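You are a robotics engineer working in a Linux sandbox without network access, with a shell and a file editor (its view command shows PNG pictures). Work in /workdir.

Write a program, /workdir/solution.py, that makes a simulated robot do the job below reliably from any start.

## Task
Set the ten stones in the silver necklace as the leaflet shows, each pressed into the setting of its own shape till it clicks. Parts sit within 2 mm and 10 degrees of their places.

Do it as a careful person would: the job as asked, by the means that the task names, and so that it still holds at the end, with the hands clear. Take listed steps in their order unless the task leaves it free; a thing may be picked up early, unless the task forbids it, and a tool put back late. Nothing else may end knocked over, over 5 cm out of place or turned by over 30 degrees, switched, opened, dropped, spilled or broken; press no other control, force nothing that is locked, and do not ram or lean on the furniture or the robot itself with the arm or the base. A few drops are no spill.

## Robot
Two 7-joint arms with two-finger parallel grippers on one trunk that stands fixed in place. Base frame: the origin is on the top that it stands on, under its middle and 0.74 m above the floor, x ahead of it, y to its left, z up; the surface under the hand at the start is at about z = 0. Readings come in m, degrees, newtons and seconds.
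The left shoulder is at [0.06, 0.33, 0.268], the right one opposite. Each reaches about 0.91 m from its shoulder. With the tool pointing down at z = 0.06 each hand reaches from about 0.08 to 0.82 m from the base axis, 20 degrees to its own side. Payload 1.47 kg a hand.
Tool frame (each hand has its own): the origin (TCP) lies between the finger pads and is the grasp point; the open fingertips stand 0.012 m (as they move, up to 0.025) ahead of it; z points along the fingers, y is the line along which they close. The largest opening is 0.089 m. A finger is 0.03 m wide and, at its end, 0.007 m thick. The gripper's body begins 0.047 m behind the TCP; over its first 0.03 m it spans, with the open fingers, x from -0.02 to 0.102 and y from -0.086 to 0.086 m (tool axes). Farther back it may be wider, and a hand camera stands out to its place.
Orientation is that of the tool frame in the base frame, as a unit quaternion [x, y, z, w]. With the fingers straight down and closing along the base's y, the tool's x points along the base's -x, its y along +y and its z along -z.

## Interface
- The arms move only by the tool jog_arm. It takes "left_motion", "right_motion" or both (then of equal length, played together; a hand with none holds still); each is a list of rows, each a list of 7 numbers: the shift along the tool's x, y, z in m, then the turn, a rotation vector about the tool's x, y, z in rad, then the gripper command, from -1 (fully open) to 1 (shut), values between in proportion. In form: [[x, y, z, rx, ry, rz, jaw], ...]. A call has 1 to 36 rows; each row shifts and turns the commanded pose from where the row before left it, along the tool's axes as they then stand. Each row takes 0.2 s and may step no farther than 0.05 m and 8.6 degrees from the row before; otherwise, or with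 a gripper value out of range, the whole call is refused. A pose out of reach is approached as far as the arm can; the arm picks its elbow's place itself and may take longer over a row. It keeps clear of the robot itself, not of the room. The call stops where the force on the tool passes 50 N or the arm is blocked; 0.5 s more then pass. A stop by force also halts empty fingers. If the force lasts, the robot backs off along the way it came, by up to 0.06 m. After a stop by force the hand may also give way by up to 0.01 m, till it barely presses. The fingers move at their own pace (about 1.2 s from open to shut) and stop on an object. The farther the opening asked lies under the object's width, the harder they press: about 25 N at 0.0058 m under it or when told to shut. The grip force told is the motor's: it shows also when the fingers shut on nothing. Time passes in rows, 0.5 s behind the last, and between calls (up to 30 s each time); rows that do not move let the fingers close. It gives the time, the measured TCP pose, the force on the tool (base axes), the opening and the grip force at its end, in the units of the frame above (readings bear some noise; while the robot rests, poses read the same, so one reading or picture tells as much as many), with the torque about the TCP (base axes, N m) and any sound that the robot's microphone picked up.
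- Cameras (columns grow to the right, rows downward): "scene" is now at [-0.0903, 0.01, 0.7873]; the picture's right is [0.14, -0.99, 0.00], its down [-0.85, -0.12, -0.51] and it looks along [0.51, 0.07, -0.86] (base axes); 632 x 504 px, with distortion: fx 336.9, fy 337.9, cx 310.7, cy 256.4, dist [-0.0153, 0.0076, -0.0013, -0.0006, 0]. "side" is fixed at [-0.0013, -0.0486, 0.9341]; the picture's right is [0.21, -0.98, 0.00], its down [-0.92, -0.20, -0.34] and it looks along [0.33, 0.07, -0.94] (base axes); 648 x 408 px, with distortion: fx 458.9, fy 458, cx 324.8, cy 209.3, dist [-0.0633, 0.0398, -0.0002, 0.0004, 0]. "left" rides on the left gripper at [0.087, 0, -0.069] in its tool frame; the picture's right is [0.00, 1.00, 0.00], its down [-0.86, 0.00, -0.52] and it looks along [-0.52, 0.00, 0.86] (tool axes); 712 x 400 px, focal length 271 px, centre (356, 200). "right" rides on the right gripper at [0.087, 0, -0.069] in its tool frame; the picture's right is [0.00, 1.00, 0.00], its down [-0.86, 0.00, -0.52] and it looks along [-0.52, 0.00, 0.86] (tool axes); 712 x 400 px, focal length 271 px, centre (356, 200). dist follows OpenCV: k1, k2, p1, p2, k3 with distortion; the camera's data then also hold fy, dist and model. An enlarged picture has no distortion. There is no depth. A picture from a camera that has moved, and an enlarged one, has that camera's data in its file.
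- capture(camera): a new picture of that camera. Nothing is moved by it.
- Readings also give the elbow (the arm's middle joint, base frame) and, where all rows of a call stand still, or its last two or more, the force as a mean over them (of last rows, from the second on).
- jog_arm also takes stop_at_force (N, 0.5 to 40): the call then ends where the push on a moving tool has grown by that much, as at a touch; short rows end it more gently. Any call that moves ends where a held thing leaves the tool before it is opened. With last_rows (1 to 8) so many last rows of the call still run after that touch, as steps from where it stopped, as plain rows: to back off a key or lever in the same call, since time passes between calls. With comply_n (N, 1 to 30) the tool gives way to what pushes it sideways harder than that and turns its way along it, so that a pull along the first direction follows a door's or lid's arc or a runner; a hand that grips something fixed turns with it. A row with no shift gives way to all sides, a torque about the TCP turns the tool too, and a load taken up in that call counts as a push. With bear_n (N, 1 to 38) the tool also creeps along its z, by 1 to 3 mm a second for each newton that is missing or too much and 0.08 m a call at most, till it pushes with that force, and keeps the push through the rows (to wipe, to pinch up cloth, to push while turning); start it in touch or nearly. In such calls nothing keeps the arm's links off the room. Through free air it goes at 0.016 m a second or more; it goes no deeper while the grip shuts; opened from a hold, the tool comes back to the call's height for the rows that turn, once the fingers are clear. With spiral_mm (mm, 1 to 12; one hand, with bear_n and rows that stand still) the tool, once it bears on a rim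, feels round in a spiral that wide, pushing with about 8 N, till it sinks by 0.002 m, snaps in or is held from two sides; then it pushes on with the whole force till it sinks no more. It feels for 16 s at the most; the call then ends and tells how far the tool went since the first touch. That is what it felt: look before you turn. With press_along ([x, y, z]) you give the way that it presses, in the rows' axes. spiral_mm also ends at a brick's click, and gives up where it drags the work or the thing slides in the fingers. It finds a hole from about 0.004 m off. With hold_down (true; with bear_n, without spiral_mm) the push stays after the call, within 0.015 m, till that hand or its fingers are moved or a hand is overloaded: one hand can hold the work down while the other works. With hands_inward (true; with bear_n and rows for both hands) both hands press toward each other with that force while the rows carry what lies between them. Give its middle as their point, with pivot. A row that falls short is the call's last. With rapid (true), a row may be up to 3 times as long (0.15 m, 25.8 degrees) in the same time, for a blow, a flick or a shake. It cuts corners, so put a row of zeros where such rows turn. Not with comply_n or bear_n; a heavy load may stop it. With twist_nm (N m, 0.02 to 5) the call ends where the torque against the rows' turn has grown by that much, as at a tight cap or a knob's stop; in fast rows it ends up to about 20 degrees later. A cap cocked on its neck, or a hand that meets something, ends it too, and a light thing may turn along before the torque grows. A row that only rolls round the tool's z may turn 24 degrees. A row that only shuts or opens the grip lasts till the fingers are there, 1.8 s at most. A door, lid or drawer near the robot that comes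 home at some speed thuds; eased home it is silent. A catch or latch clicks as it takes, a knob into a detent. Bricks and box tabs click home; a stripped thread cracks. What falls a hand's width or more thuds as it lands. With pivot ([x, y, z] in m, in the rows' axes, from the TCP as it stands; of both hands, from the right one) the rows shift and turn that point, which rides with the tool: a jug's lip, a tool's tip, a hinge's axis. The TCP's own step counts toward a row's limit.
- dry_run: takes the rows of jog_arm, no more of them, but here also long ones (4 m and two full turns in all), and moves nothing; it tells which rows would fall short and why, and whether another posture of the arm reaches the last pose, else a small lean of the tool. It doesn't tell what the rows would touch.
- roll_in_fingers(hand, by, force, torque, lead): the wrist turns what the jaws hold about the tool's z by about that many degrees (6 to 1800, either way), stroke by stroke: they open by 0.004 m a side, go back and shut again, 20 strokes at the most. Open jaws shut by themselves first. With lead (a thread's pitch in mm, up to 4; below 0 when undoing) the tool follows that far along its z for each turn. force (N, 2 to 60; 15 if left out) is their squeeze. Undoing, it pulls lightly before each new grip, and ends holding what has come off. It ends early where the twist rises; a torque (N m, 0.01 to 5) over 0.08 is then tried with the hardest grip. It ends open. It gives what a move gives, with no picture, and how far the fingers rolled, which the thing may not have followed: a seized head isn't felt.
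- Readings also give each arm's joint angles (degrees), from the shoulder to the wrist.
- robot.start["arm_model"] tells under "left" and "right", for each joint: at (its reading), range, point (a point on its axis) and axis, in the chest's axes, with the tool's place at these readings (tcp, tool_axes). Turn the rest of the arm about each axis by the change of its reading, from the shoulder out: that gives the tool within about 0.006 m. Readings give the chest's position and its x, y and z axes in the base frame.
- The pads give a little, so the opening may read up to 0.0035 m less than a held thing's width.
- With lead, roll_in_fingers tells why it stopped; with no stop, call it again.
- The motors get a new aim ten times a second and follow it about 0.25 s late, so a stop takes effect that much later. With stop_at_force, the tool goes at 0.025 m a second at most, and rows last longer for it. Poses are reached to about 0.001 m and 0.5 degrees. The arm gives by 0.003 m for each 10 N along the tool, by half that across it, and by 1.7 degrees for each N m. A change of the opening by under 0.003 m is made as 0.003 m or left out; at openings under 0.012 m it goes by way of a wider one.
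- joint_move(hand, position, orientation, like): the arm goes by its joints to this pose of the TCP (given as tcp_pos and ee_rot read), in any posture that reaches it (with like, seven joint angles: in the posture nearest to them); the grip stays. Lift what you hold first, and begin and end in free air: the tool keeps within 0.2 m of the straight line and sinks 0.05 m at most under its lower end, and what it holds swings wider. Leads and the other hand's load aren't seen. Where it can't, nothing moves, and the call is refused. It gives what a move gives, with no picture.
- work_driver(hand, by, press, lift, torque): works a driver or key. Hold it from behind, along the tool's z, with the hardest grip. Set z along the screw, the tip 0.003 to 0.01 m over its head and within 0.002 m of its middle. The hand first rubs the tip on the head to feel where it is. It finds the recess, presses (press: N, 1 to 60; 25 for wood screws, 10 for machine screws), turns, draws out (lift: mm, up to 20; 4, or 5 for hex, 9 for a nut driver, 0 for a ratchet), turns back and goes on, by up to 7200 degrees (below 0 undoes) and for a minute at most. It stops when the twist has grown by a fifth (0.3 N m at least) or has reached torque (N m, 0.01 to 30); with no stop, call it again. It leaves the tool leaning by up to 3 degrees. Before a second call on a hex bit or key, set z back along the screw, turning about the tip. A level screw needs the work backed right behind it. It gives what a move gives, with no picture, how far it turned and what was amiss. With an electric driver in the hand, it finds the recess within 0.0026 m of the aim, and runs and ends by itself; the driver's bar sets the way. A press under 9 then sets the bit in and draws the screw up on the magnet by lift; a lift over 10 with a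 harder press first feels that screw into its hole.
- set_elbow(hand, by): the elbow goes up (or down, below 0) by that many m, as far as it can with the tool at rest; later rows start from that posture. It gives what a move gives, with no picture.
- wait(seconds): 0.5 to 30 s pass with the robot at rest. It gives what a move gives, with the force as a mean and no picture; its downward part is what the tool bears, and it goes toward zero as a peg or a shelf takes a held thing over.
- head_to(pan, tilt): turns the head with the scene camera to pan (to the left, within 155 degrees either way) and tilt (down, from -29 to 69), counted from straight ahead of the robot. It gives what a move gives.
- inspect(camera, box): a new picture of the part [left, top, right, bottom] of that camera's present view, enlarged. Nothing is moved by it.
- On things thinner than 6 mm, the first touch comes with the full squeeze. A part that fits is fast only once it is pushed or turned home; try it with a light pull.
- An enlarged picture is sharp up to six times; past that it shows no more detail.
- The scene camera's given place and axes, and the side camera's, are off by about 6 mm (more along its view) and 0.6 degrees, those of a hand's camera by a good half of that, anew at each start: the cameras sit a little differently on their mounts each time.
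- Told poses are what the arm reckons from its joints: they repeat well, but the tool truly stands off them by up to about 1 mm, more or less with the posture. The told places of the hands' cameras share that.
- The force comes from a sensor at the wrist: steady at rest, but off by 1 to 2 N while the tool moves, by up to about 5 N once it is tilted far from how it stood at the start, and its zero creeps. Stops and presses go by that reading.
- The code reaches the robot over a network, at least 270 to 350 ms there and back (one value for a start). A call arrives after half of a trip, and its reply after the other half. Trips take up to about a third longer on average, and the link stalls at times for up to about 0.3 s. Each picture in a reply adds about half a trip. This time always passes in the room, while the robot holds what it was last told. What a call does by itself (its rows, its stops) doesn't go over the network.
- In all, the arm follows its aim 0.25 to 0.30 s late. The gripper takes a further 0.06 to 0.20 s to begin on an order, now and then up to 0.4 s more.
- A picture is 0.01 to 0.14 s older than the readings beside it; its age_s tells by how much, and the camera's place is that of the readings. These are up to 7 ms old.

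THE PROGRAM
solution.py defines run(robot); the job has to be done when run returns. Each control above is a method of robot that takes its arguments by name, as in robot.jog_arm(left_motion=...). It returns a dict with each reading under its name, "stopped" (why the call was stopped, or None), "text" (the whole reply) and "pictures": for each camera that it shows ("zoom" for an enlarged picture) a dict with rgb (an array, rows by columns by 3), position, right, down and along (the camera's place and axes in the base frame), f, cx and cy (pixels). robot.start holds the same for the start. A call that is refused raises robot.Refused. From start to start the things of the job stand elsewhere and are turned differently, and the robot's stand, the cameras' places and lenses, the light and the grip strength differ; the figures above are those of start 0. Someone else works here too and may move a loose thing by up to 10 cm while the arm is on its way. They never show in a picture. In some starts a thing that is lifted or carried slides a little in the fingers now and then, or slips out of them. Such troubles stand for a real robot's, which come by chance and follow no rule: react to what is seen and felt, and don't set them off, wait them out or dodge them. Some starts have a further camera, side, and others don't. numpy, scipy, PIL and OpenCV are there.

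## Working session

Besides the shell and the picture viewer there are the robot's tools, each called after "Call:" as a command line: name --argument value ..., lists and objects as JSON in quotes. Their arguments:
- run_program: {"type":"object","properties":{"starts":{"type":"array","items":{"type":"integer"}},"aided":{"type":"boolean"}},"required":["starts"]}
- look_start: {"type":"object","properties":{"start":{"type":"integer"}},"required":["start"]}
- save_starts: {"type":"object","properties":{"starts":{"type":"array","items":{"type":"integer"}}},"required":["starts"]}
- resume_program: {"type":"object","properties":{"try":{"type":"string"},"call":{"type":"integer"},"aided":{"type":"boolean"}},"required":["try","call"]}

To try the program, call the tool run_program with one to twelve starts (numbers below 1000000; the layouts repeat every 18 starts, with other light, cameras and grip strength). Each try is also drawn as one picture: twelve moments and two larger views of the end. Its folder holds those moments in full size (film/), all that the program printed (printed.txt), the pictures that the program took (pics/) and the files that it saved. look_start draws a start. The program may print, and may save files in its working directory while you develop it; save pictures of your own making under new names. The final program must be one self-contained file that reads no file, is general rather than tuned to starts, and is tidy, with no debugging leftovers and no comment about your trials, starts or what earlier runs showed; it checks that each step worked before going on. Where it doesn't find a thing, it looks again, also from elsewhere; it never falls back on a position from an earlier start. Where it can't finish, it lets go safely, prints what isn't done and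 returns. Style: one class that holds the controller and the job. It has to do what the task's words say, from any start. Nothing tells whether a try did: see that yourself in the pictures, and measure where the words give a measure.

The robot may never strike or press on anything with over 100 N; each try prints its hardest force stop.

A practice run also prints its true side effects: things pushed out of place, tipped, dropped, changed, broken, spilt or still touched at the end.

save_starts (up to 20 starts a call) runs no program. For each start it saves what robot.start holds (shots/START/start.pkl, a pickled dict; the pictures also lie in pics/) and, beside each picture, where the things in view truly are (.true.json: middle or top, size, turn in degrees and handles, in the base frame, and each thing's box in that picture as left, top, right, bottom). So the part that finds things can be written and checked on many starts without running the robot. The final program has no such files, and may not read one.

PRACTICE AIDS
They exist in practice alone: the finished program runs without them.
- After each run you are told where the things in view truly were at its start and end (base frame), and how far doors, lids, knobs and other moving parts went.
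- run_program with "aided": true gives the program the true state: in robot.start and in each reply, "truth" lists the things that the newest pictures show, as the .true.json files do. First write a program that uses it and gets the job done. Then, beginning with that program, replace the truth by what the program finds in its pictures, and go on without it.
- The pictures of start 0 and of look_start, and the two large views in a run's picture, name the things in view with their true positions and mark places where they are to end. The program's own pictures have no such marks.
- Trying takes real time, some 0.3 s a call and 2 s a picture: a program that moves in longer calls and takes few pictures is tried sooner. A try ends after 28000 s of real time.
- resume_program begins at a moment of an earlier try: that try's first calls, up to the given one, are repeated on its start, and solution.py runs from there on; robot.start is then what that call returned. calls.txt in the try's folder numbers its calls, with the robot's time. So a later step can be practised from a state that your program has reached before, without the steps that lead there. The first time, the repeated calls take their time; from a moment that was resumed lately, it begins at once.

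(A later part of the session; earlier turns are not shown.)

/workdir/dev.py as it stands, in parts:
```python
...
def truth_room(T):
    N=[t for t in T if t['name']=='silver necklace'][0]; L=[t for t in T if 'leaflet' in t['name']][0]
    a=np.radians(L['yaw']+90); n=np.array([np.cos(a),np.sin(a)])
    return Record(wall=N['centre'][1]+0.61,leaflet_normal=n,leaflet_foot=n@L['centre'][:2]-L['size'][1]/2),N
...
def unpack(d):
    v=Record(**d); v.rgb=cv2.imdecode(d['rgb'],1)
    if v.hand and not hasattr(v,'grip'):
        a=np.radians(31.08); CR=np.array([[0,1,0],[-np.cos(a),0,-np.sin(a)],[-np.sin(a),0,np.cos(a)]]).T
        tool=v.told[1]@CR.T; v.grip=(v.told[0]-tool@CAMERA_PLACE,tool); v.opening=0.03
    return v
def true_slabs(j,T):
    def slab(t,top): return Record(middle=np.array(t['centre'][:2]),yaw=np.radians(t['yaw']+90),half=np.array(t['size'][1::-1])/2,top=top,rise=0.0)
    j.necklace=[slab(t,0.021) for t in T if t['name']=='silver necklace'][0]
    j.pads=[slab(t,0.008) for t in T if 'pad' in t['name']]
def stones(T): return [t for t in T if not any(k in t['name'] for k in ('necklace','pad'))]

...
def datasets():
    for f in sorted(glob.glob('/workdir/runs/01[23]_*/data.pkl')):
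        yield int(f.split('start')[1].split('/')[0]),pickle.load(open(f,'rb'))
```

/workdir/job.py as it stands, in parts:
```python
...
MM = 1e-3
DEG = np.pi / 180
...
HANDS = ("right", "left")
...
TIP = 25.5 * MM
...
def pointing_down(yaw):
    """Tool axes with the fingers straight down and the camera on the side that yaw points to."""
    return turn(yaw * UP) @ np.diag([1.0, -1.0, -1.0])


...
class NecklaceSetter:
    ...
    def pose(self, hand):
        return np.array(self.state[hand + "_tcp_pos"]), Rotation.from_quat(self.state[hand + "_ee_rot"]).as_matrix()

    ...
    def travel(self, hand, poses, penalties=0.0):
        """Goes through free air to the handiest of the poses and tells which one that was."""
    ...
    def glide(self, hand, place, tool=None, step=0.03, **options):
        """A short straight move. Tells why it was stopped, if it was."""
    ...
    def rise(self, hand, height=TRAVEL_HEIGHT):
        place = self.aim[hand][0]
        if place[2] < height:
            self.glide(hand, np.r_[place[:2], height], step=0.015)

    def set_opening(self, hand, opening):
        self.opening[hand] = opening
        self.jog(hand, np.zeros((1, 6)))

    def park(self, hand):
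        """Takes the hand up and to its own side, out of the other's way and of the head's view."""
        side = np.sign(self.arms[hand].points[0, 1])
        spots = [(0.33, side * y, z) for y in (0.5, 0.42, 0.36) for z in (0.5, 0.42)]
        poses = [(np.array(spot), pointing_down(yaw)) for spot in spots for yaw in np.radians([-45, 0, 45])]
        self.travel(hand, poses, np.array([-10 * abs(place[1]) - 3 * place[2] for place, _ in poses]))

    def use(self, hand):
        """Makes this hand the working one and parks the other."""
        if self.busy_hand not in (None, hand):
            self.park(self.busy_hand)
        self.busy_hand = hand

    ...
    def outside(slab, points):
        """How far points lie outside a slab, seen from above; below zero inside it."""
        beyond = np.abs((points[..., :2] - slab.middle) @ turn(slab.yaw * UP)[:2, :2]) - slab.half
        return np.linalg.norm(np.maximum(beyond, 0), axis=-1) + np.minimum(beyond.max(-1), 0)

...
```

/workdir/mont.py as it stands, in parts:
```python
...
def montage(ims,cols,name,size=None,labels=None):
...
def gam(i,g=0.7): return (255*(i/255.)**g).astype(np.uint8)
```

```bash
cd /workdir && cat parts/40_stones.py; cat collect.py; cat dev.py
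```

```text
    # ------------------------------------------------------------------ the stones

    def chroma(self, view, blur):
        logs = np.log(cv2.GaussianBlur(view.rgb.astype(np.float32), (0, 0), blur) / self.white.get(view.hand, 1) + 6)
        return logs[..., ::2] - logs[..., 1:2]

    @staticmethod
    def share(chroma, kind):
        """How much of a stone's colour each pixel has: about 1 on the stone, 0 or less on the wood and the felt."""
        red, blue = np.moveaxis(chroma, -1, 0)
        along = chroma @ kind.colour / (kind.colour @ kind.colour)
        aside = np.abs(chroma @ (kind.colour[::-1] * [1, -1])) / (kind.colour @ kind.colour)
        share = along - 1.5 * np.maximum(aside - 0.15 * along, 0)
        if kind.name == "amber":
            return np.minimum(share, -blue - 0.35 * red - 0.3)
        if kind.name == "carnelian":
            return np.minimum(share, 0.7 * (red + 0.85 * blue))
        return share

    def outline_planes(self, view, kind, near, reach):
        """Planes through the camera that touch the stone's patch of colour, as normals and offsets; or None."""
        share = self.share(self.chroma(view, 1.2), kind)
        scale = view.focal[0] / ((near - view.place) @ view.axes[:, 2])
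        count, labels = cv2.connectedComponents(cv2.morphologyEx(
            (share > 0.2).astype(np.uint8), cv2.MORPH_OPEN, np.ones((3, 3), np.uint8)))
        rows, columns = np.indices(share.shape)
        column, row = self.project(view, near)
        closeness = np.exp(-((columns - column) ** 2 + (rows - row) ** 2) / (scale * (reach + kind.radius)) ** 2)
        strength = np.bincount(labels.ravel(), (closeness * (share > 0.4)).ravel(), count) / (scale * MM) ** 2
        strength[0] = 0
        if strength.max() < 12:
            return None
        patch = np.c_[columns[labels == strength.argmax()], rows[labels == strength.argmax()]]
        rim = cv2.convexHull(patch.astype(np.int32))[:, 0]
        sight = self.rays(view, patch.mean(0))
        across = unit(np.cross(sight, view.axes[:, 1]))
        angles = np.arange(0, 360, 7.5)[:, None] * DEG
        ways = np.cos(angles) * across + np.sin(angles) * np.cross(sight, across)
        rays = self.rays(view, rim)
        slopes = rays @ ways.T / (rays @ sight)[:, None]
        normals = unit(ways - slopes.max(0)[:, None] * sight)
        inside = ((rim > 1) & (rim < np.array(share.shape[::-1]) - 2)).all(1)[slopes.argmax(0)]
        return Record(normals=normals[inside], offsets=normals[inside] @ view.place, sight=sight, camera=view.place)

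    @staticmethod
    def shifted(stone, change):
        """The stone after a shift and a turn about its middle."""
        axes = turn(change[3:6]) @ stone.axes
        place = stone.place + change[:3] + (stone.axes - axes) @ stone.kind.middle
        return Record(kind=stone.kind, place=place, axes=axes)

    @staticmethod
    def middle(stone):
        return stone.place + stone.axes @ stone.kind.middle

    @staticmethod
    def solid(stone):
        return stone.place + stone.kind.corners @ stone.axes.T

    @staticmethod
    def extents(kind, axes, planes):
        """How far the whole stone reaches along each plane's normal, and how far its well-lit faces do."""
        reaches = planes.normals @ axes @ kind.corners.T
        facing = kind.faces[:, :3] @ axes.T
        lit = kind.triangles[(facing[:, 2] > 0.3) & (facing @ planes.sight < -0.3)].ravel()
        return reaches.max(1), reaches[:, np.unique(lit)].max(1, initial=-0.005)

    @staticmethod
    def patch_misses(whole, lit):
        """Faces that are seen at a glance or lie in shade lose their colour: a patch may end anywhere between."""
        def soft(gap, size):
            return size * np.sqrt(np.log1p((gap / size) ** 2)) / (0.4 * MM)
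        return np.concatenate([soft(np.minimum(whole, 0), 0.8 * MM) + soft(np.maximum(lit, 0), 0.5 * MM),
                               0.5 * soft(np.maximum(whole, 0), 0.3 * MM)], -1) * 0.5

    def rest_miss(self, stone):
        """How far the stone's lowest point is from the table or a pad, in parts of what may be expected."""
        lowest = self.solid(stone)[:, 2].min()
        return min((lowest - level for level in (0, PAD_TOP)), key=abs) / (0.5 * MM)

    def gradients(self, view):
        """The products of the slopes of a picture's log colours, summed over its channels."""
        logs = np.log(cv2.GaussianBlur(view.rgb.astype(np.float32), (0, 0), 1.3) + 8)
        down, right = np.gradient(logs, axis=(0, 1))
        return [(a * b).sum(2) for a, b in ((right, right), (right, down), (down, down))]

    def stone_edges(self, view, stone, reach):
        """The picture's edges nearest to the stone's outline and creases, and how strong they are."""
        points, steps, one, other = stone.kind.edges.transpose(1, 0, 2)
        sight = unit((view.place - stone.place) @ stone.axes - points)
        one_faces, other_faces = (one * sight).sum(1), (other * sight).sum(1)
        sharp = ((one * other).sum(1) < 0.85) | (np.abs(points[:, 2] - stone.kind.wall) < 1e-6)
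        crease = sharp & (np.minimum(one_faces, other_faces) > 0.15) & (np.abs(points[:, 2] - FOOT / 2) > FOOT / 4)
        shown = (one_faces * other_faces < 0) | crease
        points, world = points[shown], stone.place + points[shown] @ stone.axes.T
        pixels = self.project(view, world)
        along = self.project(view, world + steps[shown] @ stone.axes.T) - pixels
        normals = unit(along[:, ::-1] * [1, -1] + 1e-9)
        scale = view.focal[0] / ((stone.place - view.place) @ view.axes[:, 2])
        offsets = np.linspace(-1.5, 1.5, 31) * reach * scale
        lines = (pixels[:, None] + offsets[:, None] * normals[:, None]).transpose(2, 0, 1)[::-1]
        xx, xy, yy = (map_coordinates(product, lines, order=1) for product in view.gradients)
        x, y = normals.T[..., None]
        across = np.maximum(x * x * xx + 2 * x * y * xy + y * y * yy, 0)
        strength = np.tanh(np.maximum(np.sqrt(across) - np.sqrt(np.abs(xx + yy - across)), 0) / 0.06)
        strength *= np.exp(-0.5 * (offsets / (reach * scale)) ** 2)
        best = strength.argmax(1)
        lengths = np.linalg.norm(along, axis=1) / (scale * MM)
        return Record(points=points, pixels=pixels + offsets[best, None] * normals, normals=normals / scale,
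                      strength=strength.max(1), lengths=lengths)

    def fit_stone(self, stone, views, doubt, reaches, slack=0.3 * MM, resting=True):
        """The pose near this one that fits the colour patches and then the edges, within the given doubt.

        Each view may be off by about the slack. The result's misfit tells how well all of that agrees."""
        doubt = np.r_[doubt, np.full(3 * len(views), slack)]

        def trials(guess):
            change = guess * doubt
            return [self.shifted(stone, change[:6] + np.r_[give, 0, 0, 0]) for give in change[6:].reshape(-1, 3)]

        def misses(guess, edges):
            parts = [guess, [np.arcsinh(self.rest_miss(self.shifted(stone, guess * doubt))) * 2 * resting]]
            for trial, view in zip(trials(guess), views):
                base = view.planes.normals @ trial.place - view.planes.offsets
                whole, lit = self.extents(stone.kind, trial.axes, view.planes)
                parts.append(self.patch_misses(base + whole, base + lit))
            for trial, view, found in zip(trials(guess), views, edges):
                off = self.project(view, trial.place + found.points @ trial.axes.T) - found.pixels
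                off = (off * found.normals).sum(1) / (0.2 * MM)
                parts.append(0.6 * np.sqrt(found.strength * found.lengths * np.log1p(off ** 2)) * np.sign(off))
            return np.concatenate(parts)
        guess = least_squares(misses, np.zeros(len(doubt)), args=([],), max_nfev=12, ftol=1e-3).x
        for reach in reaches:
            edges = [self.stone_edges(view, trial, reach) for trial, view in zip(trials(guess), views)]
            guess = least_squares(misses, guess, args=(edges,), max_nfev=5, ftol=1e-3).x
        edges = [self.stone_edges(view, trial, 0.2 * MM) for trial, view in zip(trials(guess), views)]
        fitted = self.shifted(stone, guess * doubt)
        fitted.support = np.mean([np.average(found.strength, weights=found.lengths) for found in edges])
        fitted.patch = (misses(guess, []) ** 2).sum() / len(views)
        fitted.misfit = fitted.patch + 40 * (1 - fitted.support)
        fitted.trials = trials(guess)
        return fitted

    def likely_poses(self, kind, views):
        """The best pose for each way that a stone may lie, from upright to upside down."""
        normals = np.vstack([view.planes.normals for view in views])
        offsets = np.concatenate([view.planes.offsets for view in views])
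        rolls = np.arange(0, 360 / kind.turns, 15)
        poses = []
        for tilts in ([0], [20, 35], [50, 65], [90], [115, 135, 155], [180]):
            angles = [(heading, tilt, roll) for tilt in tilts for heading in range(0, 360, 15) for roll in rolls]
            axes = Rotation.from_euler("ZYZ", angles[:len(angles) if np.sin(tilts[0] * DEG) > 0.1 else 24 * len(rolls)],
                                       degrees=True).as_matrix()
            whole, lit = np.array([np.hstack([self.extents(kind, each, view.planes) for view in views])
                                   for each in axes]).transpose(1, 0, 2) - offsets
            places = -(whole + lit) / 2 @ np.linalg.pinv(normals).T
            for _ in range(8):
                base = places @ normals.T
                places -= (np.minimum(base + whole, 0) + np.maximum(base + lit, 0)) @ np.linalg.pinv(normals).T
            base = places @ normals.T
            best = (self.patch_misses(base + whole, base + lit) ** 2).sum(1).argmin()
            rough = Record(kind=kind, place=places[best], axes=axes[best])
            poses.append(self.fit_stone(rough, views, np.r_[[0.01] * 3, [0.3] * 3], np.array([0.8, 0.5, 0.3]) * MM))
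        return poses

from dev import *
def run(robot):
    j=NecklaceSetter(robot); T=robot.start['truth']; j.room,N=truth_room(T); true_slabs(j,T)
    D=dict(truth=T,start=pack(j.view(robot.start['pictures']['scene'])),calib={},stones=[])
    out=open('out.txt','w')
    try:
        for h in HANDS:
            j.set_opening(h,0.03); j.park(h)
        n=np.array(N['centre'])
        D['scene']=[pack(j.look('scene',n+[0,dy,0],(0.36,0.36,0.02))) for dy in (0.2,-0.2)]+[pack(j.view(robot.capture(camera='scene')['pictures']['scene']))]
        yaws=np.arange(24)*15*DEG; by={h:[] for h in HANDS}
        for t in stones(T):
            c=np.array(t['centre']); cost={}
            for h in HANDS:
                top=j.postures_for(h,[(np.r_[c[:2]-pointing_down(y)[:2,0]*0.087,TRAVEL_HEIGHT],pointing_down(y)) for y in yaws])[1]
                pick=j.postures_for(h,[(c+[0,0,0.024],pointing_down(y)) for y in yaws])[1]
                cost[h]=top.min()+min(np.sort(pick)[12],20)
            by[min(cost,key=cost.get)].append(t)
        for h in HANDS:
            j.use(h); tgt=n+[-0.03,0,0.01]; V=[]
            j.stand_by(h,tgt,[(0.06,0)],height=0.17); V.append(j.look(h,tgt,(0.2,0.22,0.01)))
            tool=j.pose(h)[1]; y0=np.arctan2(tool[1,0],tool[0,0])+j.joints(h)[6]*(-j.arms[h].axes[6,2]*0+0)
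            q=j.joints(h); q[6]=0; tl=j.forward(h,q)[1][0]; y0=np.arctan2(tl[1,0],tl[0,0])
            for dy in (-90,0,90):
                want=np.array([np.cos(y0+dy*DEG),np.sin(y0+dy*DEG)])
                j.stand_by(h,tgt,[(0,0)],lambda cam:-20*unit((cam-tgt)[:2])@want,height=0.095)
                V.append(j.look(h,tgt,(0.15,0.15,0.01)))
            D['calib'][h]=[pack(v) for v in V]
            for t in by[h]:
                c=np.array(t['centre']); t0=j.state['time']
                try:
                    j.stand_by(h,c,[(0.08,0)]); V=[j.look(h,c,(0.2,0.2,0)),j.look(h,c,(0.04,0.04,0.02))]
                    for k in range(2):
                        j.side_view(h,c,V[2:]); V.append(j.look(h,c,(0.04,0.04,0.02)))
                    try:
                        j.stand_by(h,c,[(0,0)]); j.glide(h,np.r_[c[:2],c[2]+0.05]); V.append(j.look(h,c,(0.04,0.04,0.02)))
                    except Setback as e: print('hover',e,file=out)
                    D['stones'].append(dict(truth=t,hand=h,views=[pack(v) for v in V]))
                    print(h,t['name'],c,round(j.state['time']-t0,1),np.degrees(j.joints(h)).round(),j.pose(h)[0]-j.aim[h][0],file=out)
                    j.rise(h)
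                except Setback as e: print('FAIL',h,t['name'],c,e)
    finally:
        pickle.dump(D,open('data.pkl','wb'))
import pickle,json,time,numpy as np
from job import *
np.set_printoptions(precision=4,suppress=True,linewidth=170)
def truth_room(T):
    N=[t for t in T if t['name']=='silver necklace'][0]; L=[t for t in T if 'leaflet' in t['name']][0]
    a=np.radians(L['yaw']+90); n=np.array([np.cos(a),np.sin(a)])
    return Record(wall=N['centre'][1]+0.61,leaflet_normal=n,leaflet_foot=n@L['centre'][:2]-L['size'][1]/2),N
def extra(st): return [l for l in st['text'].split('\n') if not l.startswith(('left','right','chest','head','time'))]
def pack(v):
    d=dict(vars(v)); d['rgb']=cv2.imencode('.png',v.rgb)[1]; return d
def unpack(d):
    v=Record(**d); v.rgb=cv2.imdecode(d['rgb'],1)
    if v.hand and not hasattr(v,'grip'):
        a=np.radians(31.08); CR=np.array([[0,1,0],[-np.cos(a),0,-np.sin(a)],[-np.sin(a),0,np.cos(a)]]).T
        tool=v.told[1]@CR.T; v.grip=(v.told[0]-tool@CAMERA_PLACE,tool); v.opening=0.03
    return v
def true_slabs(j,T):
    def slab(t,top): return Record(middle=np.array(t['centre'][:2]),yaw=np.radians(t['yaw']+90),half=np.array(t['size'][1::-1])/2,top=top,rise=0.0)
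    j.necklace=[slab(t,0.021) for t in T if t['name']=='silver necklace'][0]
    j.pads=[slab(t,0.008) for t in T if 'pad' in t['name']]
def stones(T): return [t for t in T if not any(k in t['name'] for k in ('necklace','pad'))]

import glob
class Dummy:
    start=pickle.load(open('/workdir/shots/0/start.pkl','rb'))
def datasets():
    for f in sorted(glob.glob('/workdir/runs/01[23]_*/data.pkl')):
        yield int(f.split('start')[1].split('/')[0]),pickle.load(open(f,'rb'))
```

```bash
cd /workdir && cat t_sur.py t_plan.py t_st.py t_hover.py mont.py; ls runs shots; python3 -c "
import pickle
from dev import *
for s,D in datasets():
    if s==35:
        for t in D['truth']: print(t)
"
```

```text
from dev import *
M=pickle.load(open('mounts.pkl','rb')); PE=[]
for n,D in datasets():
    j=NecklaceSetter(Dummy); T=D['truth']; R,N=truth_room(T); N=np.array(N['centre'][:2]); t0=time.time()
    out=[]
    for v in (unpack(D['start']),unpack(D['scene'][2])):
        j.necklace=j.match_necklace(v,np.array([0.35,0.0]),0.3,4*MM,np.arange(-180,180,5)*DEG); j.measure_white(v)
        v.place=v.place+np.r_[N-j.necklace.middle,0]; sh=N-j.necklace.middle; j.necklace.middle=N
        j.measure_room(v); r=j.room; p=np.array([0.5,N[1]])
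        out+=['wall %.0f'%((r.wall-R.wall)/MM),'foot %.0f %.0f'%(((r.leaflet_foot-p@r.leaflet_normal)-(R.leaflet_foot-p@R.leaflet_normal))/MM,np.degrees(r.leaflet_normal[1]-R.leaflet_normal[1]))]
    V=[unpack(v) for v in D['scene'][:2]]; j.pads=[]; sp=[]
    for v,dy in zip(V,(0.24,-0.24)):
        v.place=v.place+np.r_[sh,0]; j.pads+=j.match_pad(v,N+[0,dy]); out.append('%.2f'%j.last)
    TP=sorted([t for t in T if 'pad' in t['name']],key=lambda t:-t['centre'][1])
    for p,t in zip(j.pads,TP): out.append(str(np.r_[(p.middle-t['centre'][:2])/MM,p.yaw/DEG-t['yaw']-90].round(0)))
    sp=j.merged(sum((j.spot_stones(v) for v in V),[]))
    d=[min((np.linalg.norm(s.at[:2]-t['centre'][:2]) for s in sp if s.kind.name in t['name']),default=1) for t in stones(T)]
    print(n,*out,len(sp),'maxd %.0f'%(max(d)/MM),'minarea %.1f'%min(s.area for s in sp),round(time.time()-t0,1))
    for h in HANDS: j.measure_white(j.mounted(unpack(D['calib'][h][2]),M[n,h]))
    for s in D['stones']:
        v=j.mounted(unpack(s['views'][0]),M[n,s['hand']]); c=np.array(s['truth']['centre']); i=int(c[1]<N[1]); t=TP[i]
        p=j.fit_pad(v,j.pads[i]); tp=Record(middle=np.array(t['centre'][:2]),yaw=np.radians(t['yaw']+90),half=PAD_HALF)
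        e=j.pad_edges(v,p,1.5*MM); m=j.edge_misses(v,p,e)
        if abs(j.outside(tp,c))<0.03: PE.append(((j.outside(p,c)-j.outside(tp,c))/MM,len(m),np.median(m),np.median(abs(m))))
print(np.percentile(PE,[0,5,50,95,100],axis=0).round(2))
import pickle,json,time,numpy as np
from job import *
np.set_printoptions(precision=3,suppress=True,linewidth=170)
class Fake:
    class Refused(Exception): pass
    def __init__(s,n):
        s.start=pickle.load(open(f'shots/{n}/start.pkl','rb')); s.st=dict(s.start); s.n=0
        s.start['truth']=json.load(open(f'shots/{n}/pics/000_scene.true.json'))['things']
    def joint_move(s,hand,position,orientation,like):
        s.st=dict(s.st); s.st[hand+'_tcp_pos']=position; s.st[hand+'_ee_rot']=orientation; s.st[hand+'_joint angles']=like; s.n+=1; return s.st
def truth_room(T):
    N=[t for t in T if t['name']=='silver necklace'][0]; L=[t for t in T if 'leaflet' in t['name']][0]
    a=np.radians(L['yaw']+90); n=np.array([np.cos(a),np.sin(a)])
    return Record(wall=N['centre'][1]+0.61,leaflet_normal=n,leaflet_foot=n@L['centre'][:2]-L['size'][1]/2),N
if __name__=='__main__':
  for s in range(18):
    r=Fake(s); j=NecklaceSetter(r); T=r.start['truth']; j.room,N=truth_room(T)
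    t0=time.time()
    c0=[j.clearance(h,j.joints(h))[0] for h in HANDS]
    for h in HANDS: j.park(h)
    print(s,np.array(c0),r.n,[np.degrees(j.joints(h)).round() for h in HANDS],[j.pose(h)[0] for h in HANDS])
    out=[]
    for t in T:
        if any(k in t['name'] for k in ('necklace','pad')): continue
        c=np.array(t['centre']); o=[]
        for h in HANDS:
            q,cost=j.postures_for(h,[(c+[0,0,0.024],pointing_down(y)) for y in np.arange(24)*15*DEG])
            o.append(int(np.isfinite(cost).sum()))
        out.append(f'{o[0]}/{o[1]}')
    print('    ',*out,round(time.time()-t0,2))
from dev import *
from mont import *
import sys
M=pickle.load(open('mounts.pkl','rb'))
def cases():
    for n,D in datasets():
        j=NecklaceSetter(Dummy); true_slabs(j,D['truth'])
        for h in HANDS: j.measure_white(j.mounted(unpack(D['calib'][h][2]),M[n,h]))
        for i,s in enumerate(D['stones']):
            k=[k for k in KINDS if k.name in s['truth']['name']][0]
            yield (n,i),j,k,s['truth'],[j.mounted(unpack(v),M[n,s['hand']]) for v in s['views']]
def draw(j,v,st,share=True):
    im=gam(v.rgb).copy()
    if share:
        m=(j.share(j.chroma(v,1.2),st.kind)>0.2).astype(np.uint8); cv2.drawContours(im,cv2.findContours(m,cv2.RETR_LIST,cv2.CHAIN_APPROX_NONE)[0],-1,(255,255,0),1)
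    u=j.project(v,j.solid(st)); cv2.polylines(im,[(hull(u)*16).astype(np.int32)],True,(255,255,255),1,cv2.LINE_AA,4)
    c=u.mean(0); r=int(np.ptp(u,axis=0).max()*0.65)
    return cv2.resize(cv2.getRectSubPix(im,(2*r,2*r),tuple(map(float,c))),(200,200),interpolation=cv2.INTER_AREA)
def tilt(s): return np.degrees(np.arccos(np.clip(s.axes[2,2],-1,1)))
def prep(j,k,t,V):
    for v in V: v.planes=j.outline_planes(v,k,np.array(t['centre']),0.01); v.gradients=j.gradients(v)
    return all(v.planes for v in V)
def work(part):
    R=[]
    for i,(key,j,k,t,V) in enumerate(cases()):
        if i%2!=part or (len(sys.argv)>1 and not eval(sys.argv[1])): continue
        c=np.array(t['centre']); V=V[1:4]
        if not prep(j,k,t,V): continue
        P=j.likely_poses(k,V); b=min(P,key=lambda p:p.misfit)
        other=[p for p in P if abs(tilt(p)-tilt(b))>25]; o=min(other,key=lambda p:p.misfit) if other else b
        R.append((key,k.name,t,(tilt(b),b.misfit,b.support,b.patch,tilt(o),o.misfit,o.support,o.patch),b.place,b.axes,j.middle(b)-c))
    return R
if __name__=='__main__':
    import multiprocessing as mp; t0=time.time()
    R=sorted(sum(mp.Pool(2).map(work,[0,1]),[]),key=lambda r:r[0])
    for key,name,t,f,p,a,e in R:
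        if abs(f[0]-t['tilt'])>6 or f[5]<f[1]+4: print(key,name,'true',t['tilt'],'got %.0f (%.1f %.2f %.1f) next %.0f (%.1f %.2f %.1f)'%f,(e/MM).round(1))
    if len(sys.argv)<2: pickle.dump(R,open('fits.pkl','wb'))
    print(len(R),time.time()-t0)
    for k in KINDS:
        Q=[r for r in R if r[1]==k.name]
        if Q: print(k.name,'support',np.percentile([r[3][2] for r in Q],[0,50]).round(2),'patch',np.percentile([r[3][3] for r in Q],[50,100]).round(1),'tilterr',np.percentile([abs(r[3][0]-r[2]['tilt']) for r in Q],[50,90]).round(1),'z',np.percentile([r[6][2]/MM for r in Q],[10,50,90]).round(1))
from t_st import *
F={r[0]:r for r in pickle.load(open('fits.pkl','rb'))}
rng=np.random.default_rng(0); E=[]
for key,j,k,t,V in cases():
    if key not in F or len(V)<5: continue
    st=Record(kind=k,place=F[key][4],axes=F[key][5]); v=V[4]
    if not prep(j,k,t,[v]): print(key,k.name,'not seen'); continue
    s0=j.shifted(st,np.r_[rng.normal(size=2)*1.5*MM,0,0,0,rng.normal()*2*DEG])
    f=j.fit_stone(s0,[v],np.r_[3*MM,3*MM,0.05*MM,0.3*DEG,0.3*DEG,4*DEG],np.array([0.8,0.5,0.3])*MM,slack=0.05*MM,resting=False)
    e=np.r_[(j.middle(f)-j.middle(st))@v.grip[1]/MM,Rotation.from_matrix(f.axes@st.axes.T).as_rotvec()[2]/DEG*(k.turns<10),f.support,f.patch]; E.append(e)
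    if abs(e[:2]).max()>1 or abs(e[3])>2.5 or f.support<0.6: print(key,k.name,t['tilt'],e.round(2))
print(np.percentile(E,[5,50,95],axis=0).round(2))
import cv2,numpy as np
def montage(ims,cols,name,size=None,labels=None):
    ims=[np.ascontiguousarray(i) for i in ims]
    if size: ims=[cv2.resize(i,size,interpolation=cv2.INTER_AREA) for i in ims]
    H=max(i.shape[0] for i in ims);W=max(i.shape[1] for i in ims)
    out=np.zeros((H*((len(ims)+cols-1)//cols),W*cols,3),np.uint8)
    for k,i in enumerate(ims):
        i=i.copy()
        if labels: cv2.putText(i,str(labels[k]),(3,14),0,0.45,(255,255,0),1)
        out[k//cols*H:k//cols*H+i.shape[0],k%cols*W:k%cols*W+i.shape[1]]=i
    cv2.imwrite(name,out[...,::-1])
def gam(i,g=0.7): return (255*(i/255.)**g).astype(np.uint8)
runs:
002_start2
003_start0
004_start0
005_start0
006_start17
007_start0
008_start0
009_start0
010_start16
011_start16
012_start16
013_start19
013_start20
013_start21
013_start22
013_start23
013_start26
013_start27
013_start28
013_start31
013_start32
013_start33
013_start35

shots:
0
1
10
11
12
13
14
15
16
17
2
3
4
5
6
7
8
9
{'name': 'large oval turquoise', 'centre': [0.365, 0.338, 0.015], 'size': [0.023, 0.031, 0.014], 'yaw': 125.0, 'tilt': 0, 'foot_top_z': [0.008, 0.022]}
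{'name': 'amber drop', 'centre': [0.329, -0.075, 0.014], 'size': [0.018, 0.027, 0.013], 'yaw': -104.0, 'tilt': 0, 'foot_top_z': [0.008, 0.021]}
{'name': 'oval amethyst', 'centre': [0.23, -0.079, 0.014], 'size': [0.016, 0.022, 0.012], 'yaw': 146.0, 'tilt': 0, 'foot_top_z': [0.008, 0.02]}
{'name': 'oval amethyst', 'centre': [0.247, 0.407, 0.014], 'size': [0.016, 0.022, 0.012], 'yaw': 141.0, 'tilt': 0, 'foot_top_z': [0.008, 0.02]}
{'name': 'square jade', 'centre': [0.302, 0.319, 0.014], 'size': [0.016, 0.016, 0.011], 'yaw': 129.0, 'tilt': 0, 'foot_top_z': [0.008, 0.019]}
{'name': 'square jade', 'centre': [0.341, -0.133, 0.014], 'size': [0.016, 0.016, 0.011], 'yaw': -88.0, 'tilt': 0, 'foot_top_z': [0.008, 0.019]}
{'name': 'six-sided lapis', 'centre': [0.215, -0.032, 0.008], 'size': [0.018, 0.016, 0.012], 'yaw': -178.0, 'tilt': 90, 'foot_top_z': [-0.004, 0.02]}
{'name': 'six-sided lapis', 'centre': [0.382, 0.271, 0.006], 'size': [0.018, 0.016, 0.012], 'yaw': 166.0, 'tilt': 0, 'foot_top_z': [0.0, 0.012]}
{'name': 'round carnelian', 'centre': [0.382, 0.419, 0.006], 'size': [0.014, 0.014, 0.012], 'yaw': -172.0, 'tilt': 0, 'foot_top_z': [0.0, 0.012]}
{'name': 'round carnelian', 'centre': [0.267, -0.162, 0.014], 'size': [0.014, 0.014, 0.012], 'yaw': 115.0, 'tilt': 0, 'foot_top_z': [0.008, 0.02]}
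{'name': 'necklace leaflet', 'centre': [0.567, 0.176, 0.133], 'size': [0.42, 0.193, 0.265], 'yaw': -88.0, 'tilt': 0, 'foot_top_z': [0.0, 0.265]}
{'name': 'cream stone pad', 'centre': [0.28, 0.345, 0.004], 'size': [0.125, 0.175, 0.008], 'yaw': -90.0, 'tilt': 0, 'foot_top_z': [0.0, 0.008]}
{'name': 'silver necklace', 'centre': [0.31, 0.12, 0.013], 'size': [0.25, 0.245, 0.025], 'yaw': -90.0, 'tilt': 0, 'foot_top_z': [0.0, 0.025]}
{'name': 'grey stone pad', 'centre': [0.284, -0.105, 0.004], 'size': [0.125, 0.175, 0.008], 'yaw': -88.0, 'tilt': 0, 'foot_top_z': [0.0, 0.008]}
```

View /workdir/start0/pics/000_scene.png

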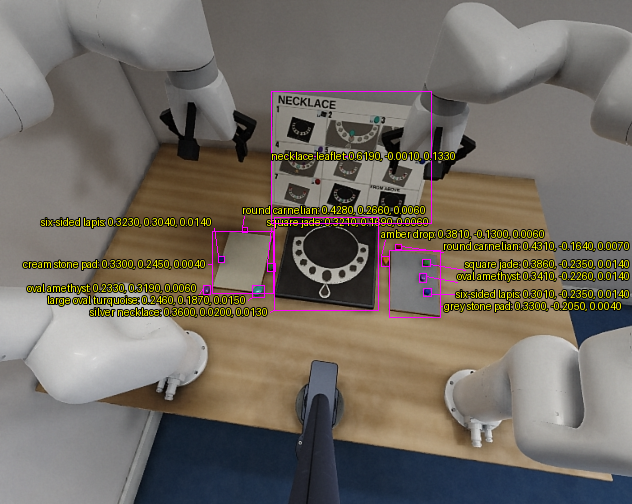

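```bash
cd /workdir && export OMP_NUM_THREADS=1 && python3 -c "
from dev import *
from mont import *
for s,D in datasets():
    if s==35:
        V=[unpack(v) for v in D['scene']]+[unpack(D['start'])]
        montage([gam(v.rgb) for v in V],2,'v/a.png',size=(632,504))
"
```

```text
(no output)
```

View /workdir/v/a.png

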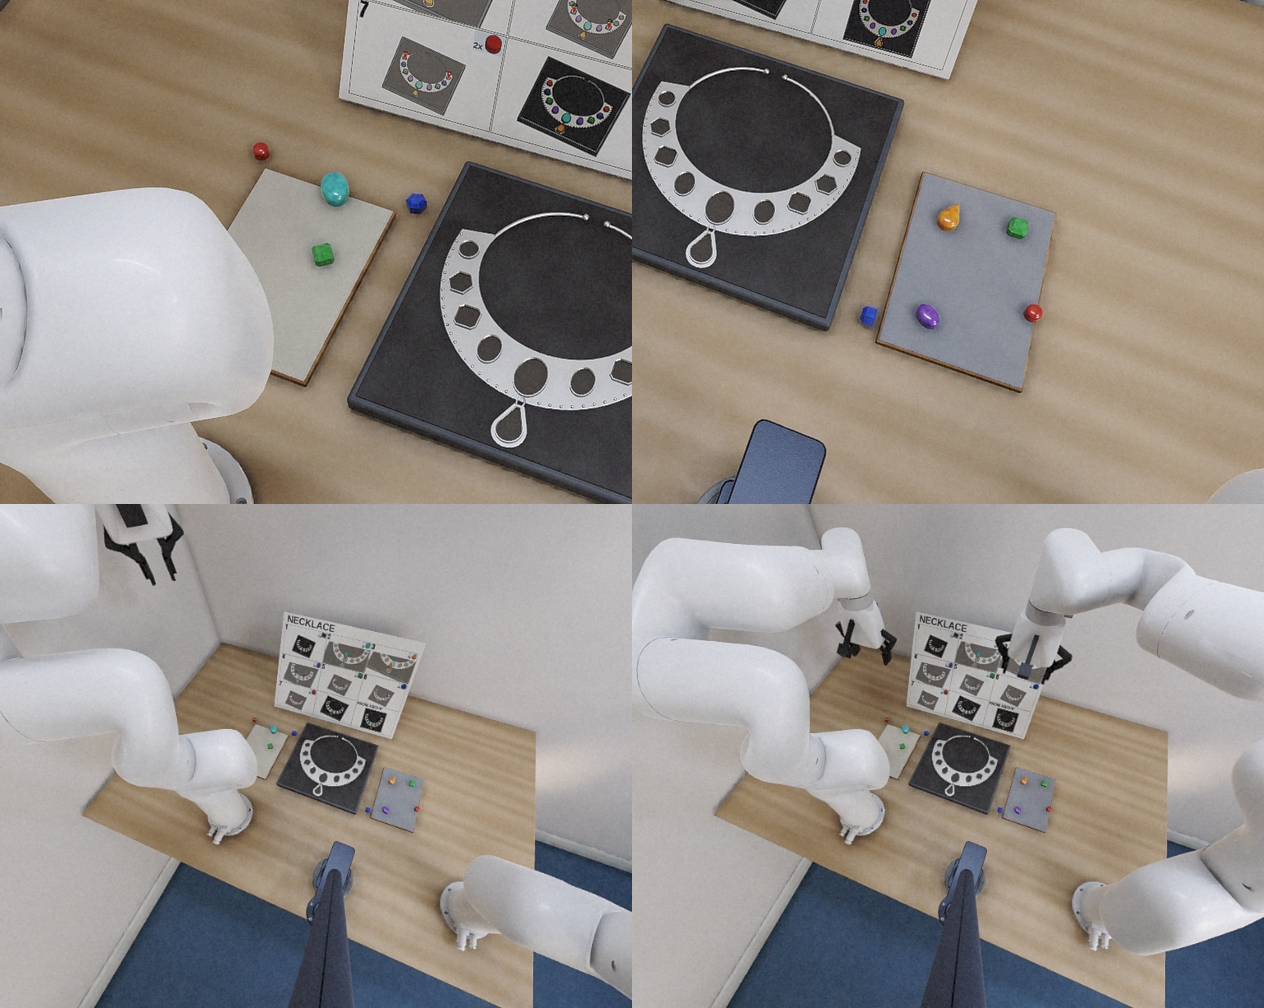

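```bash
cd /workdir && export OMP_NUM_THREADS=1 && python3 -c "
from dev import *
for s in range(18):
    T=json.load(open(f'shots/{s}/pics/000_scene.true.json'))['things']
    j=NecklaceSetter(Dummy); true_slabs(j,T)
    o=[]
    for t in stones(T):
        c=np.array(t['centre'])
        if t['tilt']>2: o.append('%s %d z%.0f pad%.0f board%.0f'%(t['name'].split()[-1][:5] if 'amber' not in t['name'] else 'amber',t['tilt'],c[2]/MM,min(j.outside(p,c) for p in j.pads)/MM,j.outside(j.necklace,c)/MM))
    print(s,len(stones(T)),j.necklace.middle,'; '.join(o))
"; cat runs/009_start0/calls.txt | head -30; ls runs/009_start0 runs/013_start35; python3 - <<'E'
import pickle
s=pickle.load(open('/workdir/shots/0/start.pkl','rb')); print(s.keys())
E
```

```text
0 10 [0.36 0.02] carne 90 z7 pad13 board59
1 10 [ 0.31 -0.03] jade 38 z10 pad7 board29; carne 142 z6 pad28 board9
2 10 [0.36 0.02] ameth 180 z6 pad24 board13; lapis 180 z6 pad24 board165
3 10 [0.36 0.02] turqu 36 z12 pad7 board31
4 10 [ 0.31 -0.03] ameth 48 z11 pad5 board93
5 10 [0.26 0.02] carne 90 z7 pad14 board171
6 10 [ 0.31 -0.03] turqu 24 z12 pad7 board52; lapis 47 z9 pad8 board40
7 10 [ 0.31 -0.03] 
8 10 [ 0.26 -0.08] ameth 33 z10 pad7 board90; lapis 180 z6 pad23 board11; carne 90 z7 pad11 board166
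9 10 [ 0.31 -0.03] turqu 23 z12 pad8 board84; ameth 180 z6 pad22 board184
10 10 [ 0.36 -0.03] carne 142 z6 pad25 board183
11 10 [0.31 0.02] ameth 37 z11 pad6 board31
12 10 [ 0.26 -0.03] amber 20 z10 pad12 board26
13 10 [0.36 0.02] ameth 36 z10 pad8 board34; lapis 43 z9 pad9 board171; carne 90 z7 pad35 board91
14 10 [ 0.31 -0.03] ameth 45 z10 pad8 board169; carne 90 z7 pad14 board176
15 10 [ 0.31 -0.03] carne 180 z6 pad20 board135
16 10 [0.26 0.02] amber 36 z9 pad11 board26; ameth 42 z10 pad8 board34; lapis 90 z8 pad12 board79
17 10 [0.31 0.12] lapis 90 z8 pad13 board27
1 3.8 s joint_move
2 7.8 s joint_move
3 9.9 s jog_arm
4 11.1 s jog_arm
5 13.7 s jog_arm
6 15.1 s wait
7 16.2 s jog_arm
8 17.8 s jog_arm
9 18.9 s jog_arm
10 21.5 s jog_arm
11 22.9 s wait
12 24.1 s jog_arm
13 25.8 s jog_arm
14 26.9 s jog_arm
15 29.7 s jog_arm
16 31.1 s wait
17 32.2 s jog_arm
18 34.0 s jog_arm
19 35.6 s jog_arm
20 37.1 s jog_arm
21 37.5 s inspect
22 39.2 s jog_arm
23 40.7 s wait
24 41.0 s inspect
25 42.6 s jog_arm
26 44.8 s jog_arm
27 46.4 s jog_arm
28 46.7 s inspect
29 47.3 s inspect
30 50.7 s jog_arm
runs/009_start0:
calls.txt
film
film.png
log.pkl
pics
printed.txt
solution.py

runs/013_start35:
calls.txt
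data.pkl
film
film.png
out.txt
pics
printed.txt
solution.py
dict_keys(['stopped', 'text', 'time', 'left_tcp_pos', 'left_ee_rot', 'left_contact_force', 'left_wrist_torque', 'left_width', 'left_finger_force', 'left_joint angles', 'left_elbow', 'right_tcp_pos', 'right_ee_rot', 'right_contact_force', 'right_wrist_torque', 'right_width', 'right_finger_force', 'right_joint angles', 'right_elbow', 'chest position', 'chest axes', 'head pan, tilt', 'pictures', 'arm_model'])
```

```bash
cd /workdir && cat > solution.py <<'E'
from dev import *
def run(robot):
    j=NecklaceSetter(robot); T=robot.start['truth']; j.room,N=truth_room(T); true_slabs(j,T)
    for h in HANDS:
        j.set_opening(h,0.03); j.park(h)
    n=np.array(N['centre'])
    def touch(h,p,z):
        j.glide(h,np.r_[p,z+TIP+0.006])
        lag=j.aim[h][0]-j.pose(h)[0]
        st=j.glide(h,np.r_[p,z+TIP-0.004],step=0.002,stop_at_force=2)
        out=(j.pose(h)[0][2]-z)/MM, j.state[h+'_contact_force'][2], lag[2]/MM
        j.glide(h,np.r_[p,z+TIP+0.006]); return np.round(out,2)
    for h in HANDS:
        j.use(h); s=1 if h=='left' else -1
        for name,p,z in (('board',n[:2]+[0.036,0],0.020),('own',n[:2]+[0.1,s*0.4],0),('cross',n[:2]+[-0.15,-s*0.2],0)):
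            for yaw in (0,120,240):
                try:
                    j.travel(h,[(np.r_[p,0.085],pointing_down((yaw+d)*DEG)) for d in (-30,0,30)])
                except Setback as e: print(e); continue
                for w in ((0.03,0.04,0.022,0.014,0) if (name,yaw)==('board',0) else (0.022,)):
                    j.set_opening(h,w); print(h,name,yaw,w,j.state[h+'_width'],touch(h,p,z))
                j.rise(h,0.085)
    print(j.state['text']); print(j.state.keys())
E
```

```text
(no output)
```

Call:
run_program --starts '[0,18]' --aided true

```text
start 0: the program crashed; ended at 0 s after 0 calls; force stops 0; side effects: none; picture: runs/014_start0/film.png
truly, at the start (base frame, m): large oval turquoise middle [0.246, 0.187, 0.015], turned -120.0 degrees; amber drop middle [0.381, -0.13, 0.006], turned 93.0 degrees; oval amethyst middle [0.341, -0.226, 0.014], turned -103.0 degrees; oval amethyst middle [0.233, 0.319, 0.006], turned 96.0 degrees; square jade middle [0.321, 0.169, 0.006], turned -42.0 degrees; square jade middle [0.386, -0.235, 0.014], turned -90.0 degrees; six-sided lapis middle [0.301, -0.235, 0.014], turned 82.0 degrees; six-sided lapis middle [0.323, 0.304, 0.014], turned 78.0 degrees; round carnelian middle [0.428, 0.266, 0.006], turned -73.0 degrees; round carnelian middle [0.431, -0.164, 0.007], turned -79.0 degrees; necklace leaflet middle [0.619, -0.001, 0.133], turned -91.0 degrees; grey stone pad middle [0.33, -0.205, 0.004], turned -90.0 degrees; silver necklace middle [0.36, 0.02, 0.013], turned -90.0 degrees; cream stone pad middle [0.33, 0.245, 0.004], turned -90.0 degrees
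truly, at the end (base frame, m): large oval turquoise middle [0.246, 0.187, 0.015], turned -120.0 degrees; amber drop middle [0.381, -0.13, 0.006], turned 93.0 degrees; oval amethyst middle [0.341, -0.226, 0.014], turned -103.0 degrees; oval amethyst middle [0.233, 0.319, 0.006], turned 96.0 degrees; square jade middle [0.321, 0.169, 0.006], turned -42.0 degrees; square jade middle [0.386, -0.235, 0.014], turned -90.0 degrees; six-sided lapis middle [0.301, -0.235, 0.014], turned 82.0 degrees; six-sided lapis middle [0.323, 0.304, 0.014], turned 78.0 degrees; round carnelian middle [0.428, 0.266, 0.006], turned -73.0 degrees; round carnelian middle [0.431, -0.164, 0.007], turned -79.0 degrees; necklace leaflet middle [0.619, -0.001, 0.133], turned -91.0 degrees; grey stone pad middle [0.33, -0.205, 0.004], turned -90.0 degrees; silver necklace middle [0.36, 0.02, 0.013], turned -90.0 degrees; cream stone pad middle [0.33, 0.245, 0.004], turned -90.0 degrees
Traceback (most recent call last):
  File "solution.py", line 1, in <module>
    from dev import *
ModuleNotFoundError: No module named 'dev'

start 18: the program crashed; ended at 0 s after 0 calls; force stops 0; side effects: none; picture: runs/014_start18/film.png
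truly, at the start (base frame, m): large oval turquoise middle [0.246, 0.187, 0.015], turned -120.0 degrees; amber drop middle [0.381, -0.13, 0.006], turned 92.0 degrees; oval amethyst middle [0.341, -0.226, 0.014], turned -103.0 degrees; oval amethyst middle [0.233, 0.319, 0.006], turned 96.0 degrees; square jade middle [0.321, 0.169, 0.006], turned -42.0 degrees; square jade middle [0.386, -0.235, 0.014], turned -90.0 degrees; six-sided lapis middle [0.301, -0.235, 0.014], turned 82.0 degrees; six-sided lapis middle [0.323, 0.304, 0.014], turned 78.0 degrees; round carnelian middle [0.428, 0.266, 0.006], turned -73.0 degrees; round carnelian middle [0.431, -0.164, 0.007], turned -79.0 degrees; cream stone pad middle [0.33, 0.245, 0.004], turned -90.0 degrees; necklace leaflet middle [0.619, -0.001, 0.133], turned -91.0 degrees; silver necklace middle [0.36, 0.02, 0.013], turned -90.0 degrees; grey stone pad middle [0.33, -0.205, 0.004], turned -90.0 degrees
truly, at the end (base frame, m): large oval turquoise middle [0.246, 0.187, 0.015], turned -120.0 degrees; amber drop middle [0.381, -0.13, 0.006], turned 92.0 degrees; oval amethyst middle [0.341, -0.226, 0.014], turned -103.0 degrees; oval amethyst middle [0.233, 0.319, 0.006], turned 96.0 degrees; square jade middle [0.321, 0.169, 0.006], turned -42.0 degrees; square jade middle [0.386, -0.235, 0.014], turned -90.0 degrees; six-sided lapis middle [0.301, -0.235, 0.014], turned 82.0 degrees; six-sided lapis middle [0.323, 0.304, 0.014], turned 78.0 degrees; round carnelian middle [0.428, 0.266, 0.006], turned -73.0 degrees; round carnelian middle [0.431, -0.164, 0.007], turned -79.0 degrees; cream stone pad middle [0.33, 0.245, 0.004], turned -90.0 degrees; necklace leaflet middle [0.619, -0.001, 0.133], turned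 -91.0 degrees; silver necklace middle [0.36, 0.02, 0.013], turned -90.0 degrees; grey stone pad middle [0.33, -0.205, 0.004], turned -90.0 degrees
Traceback (most recent call last):
  File "solution.py", line 1, in <module>
    from dev import *
ModuleNotFoundError: No module named 'dev'
```

```bash
cd /workdir && cat runs/013_start35/solution.py; sed -i '1i import sys; sys.path.insert(0,"/workdir")' solution.py
```

```text
import sys; sys.path.insert(0,'/workdir')
from collect import run
```

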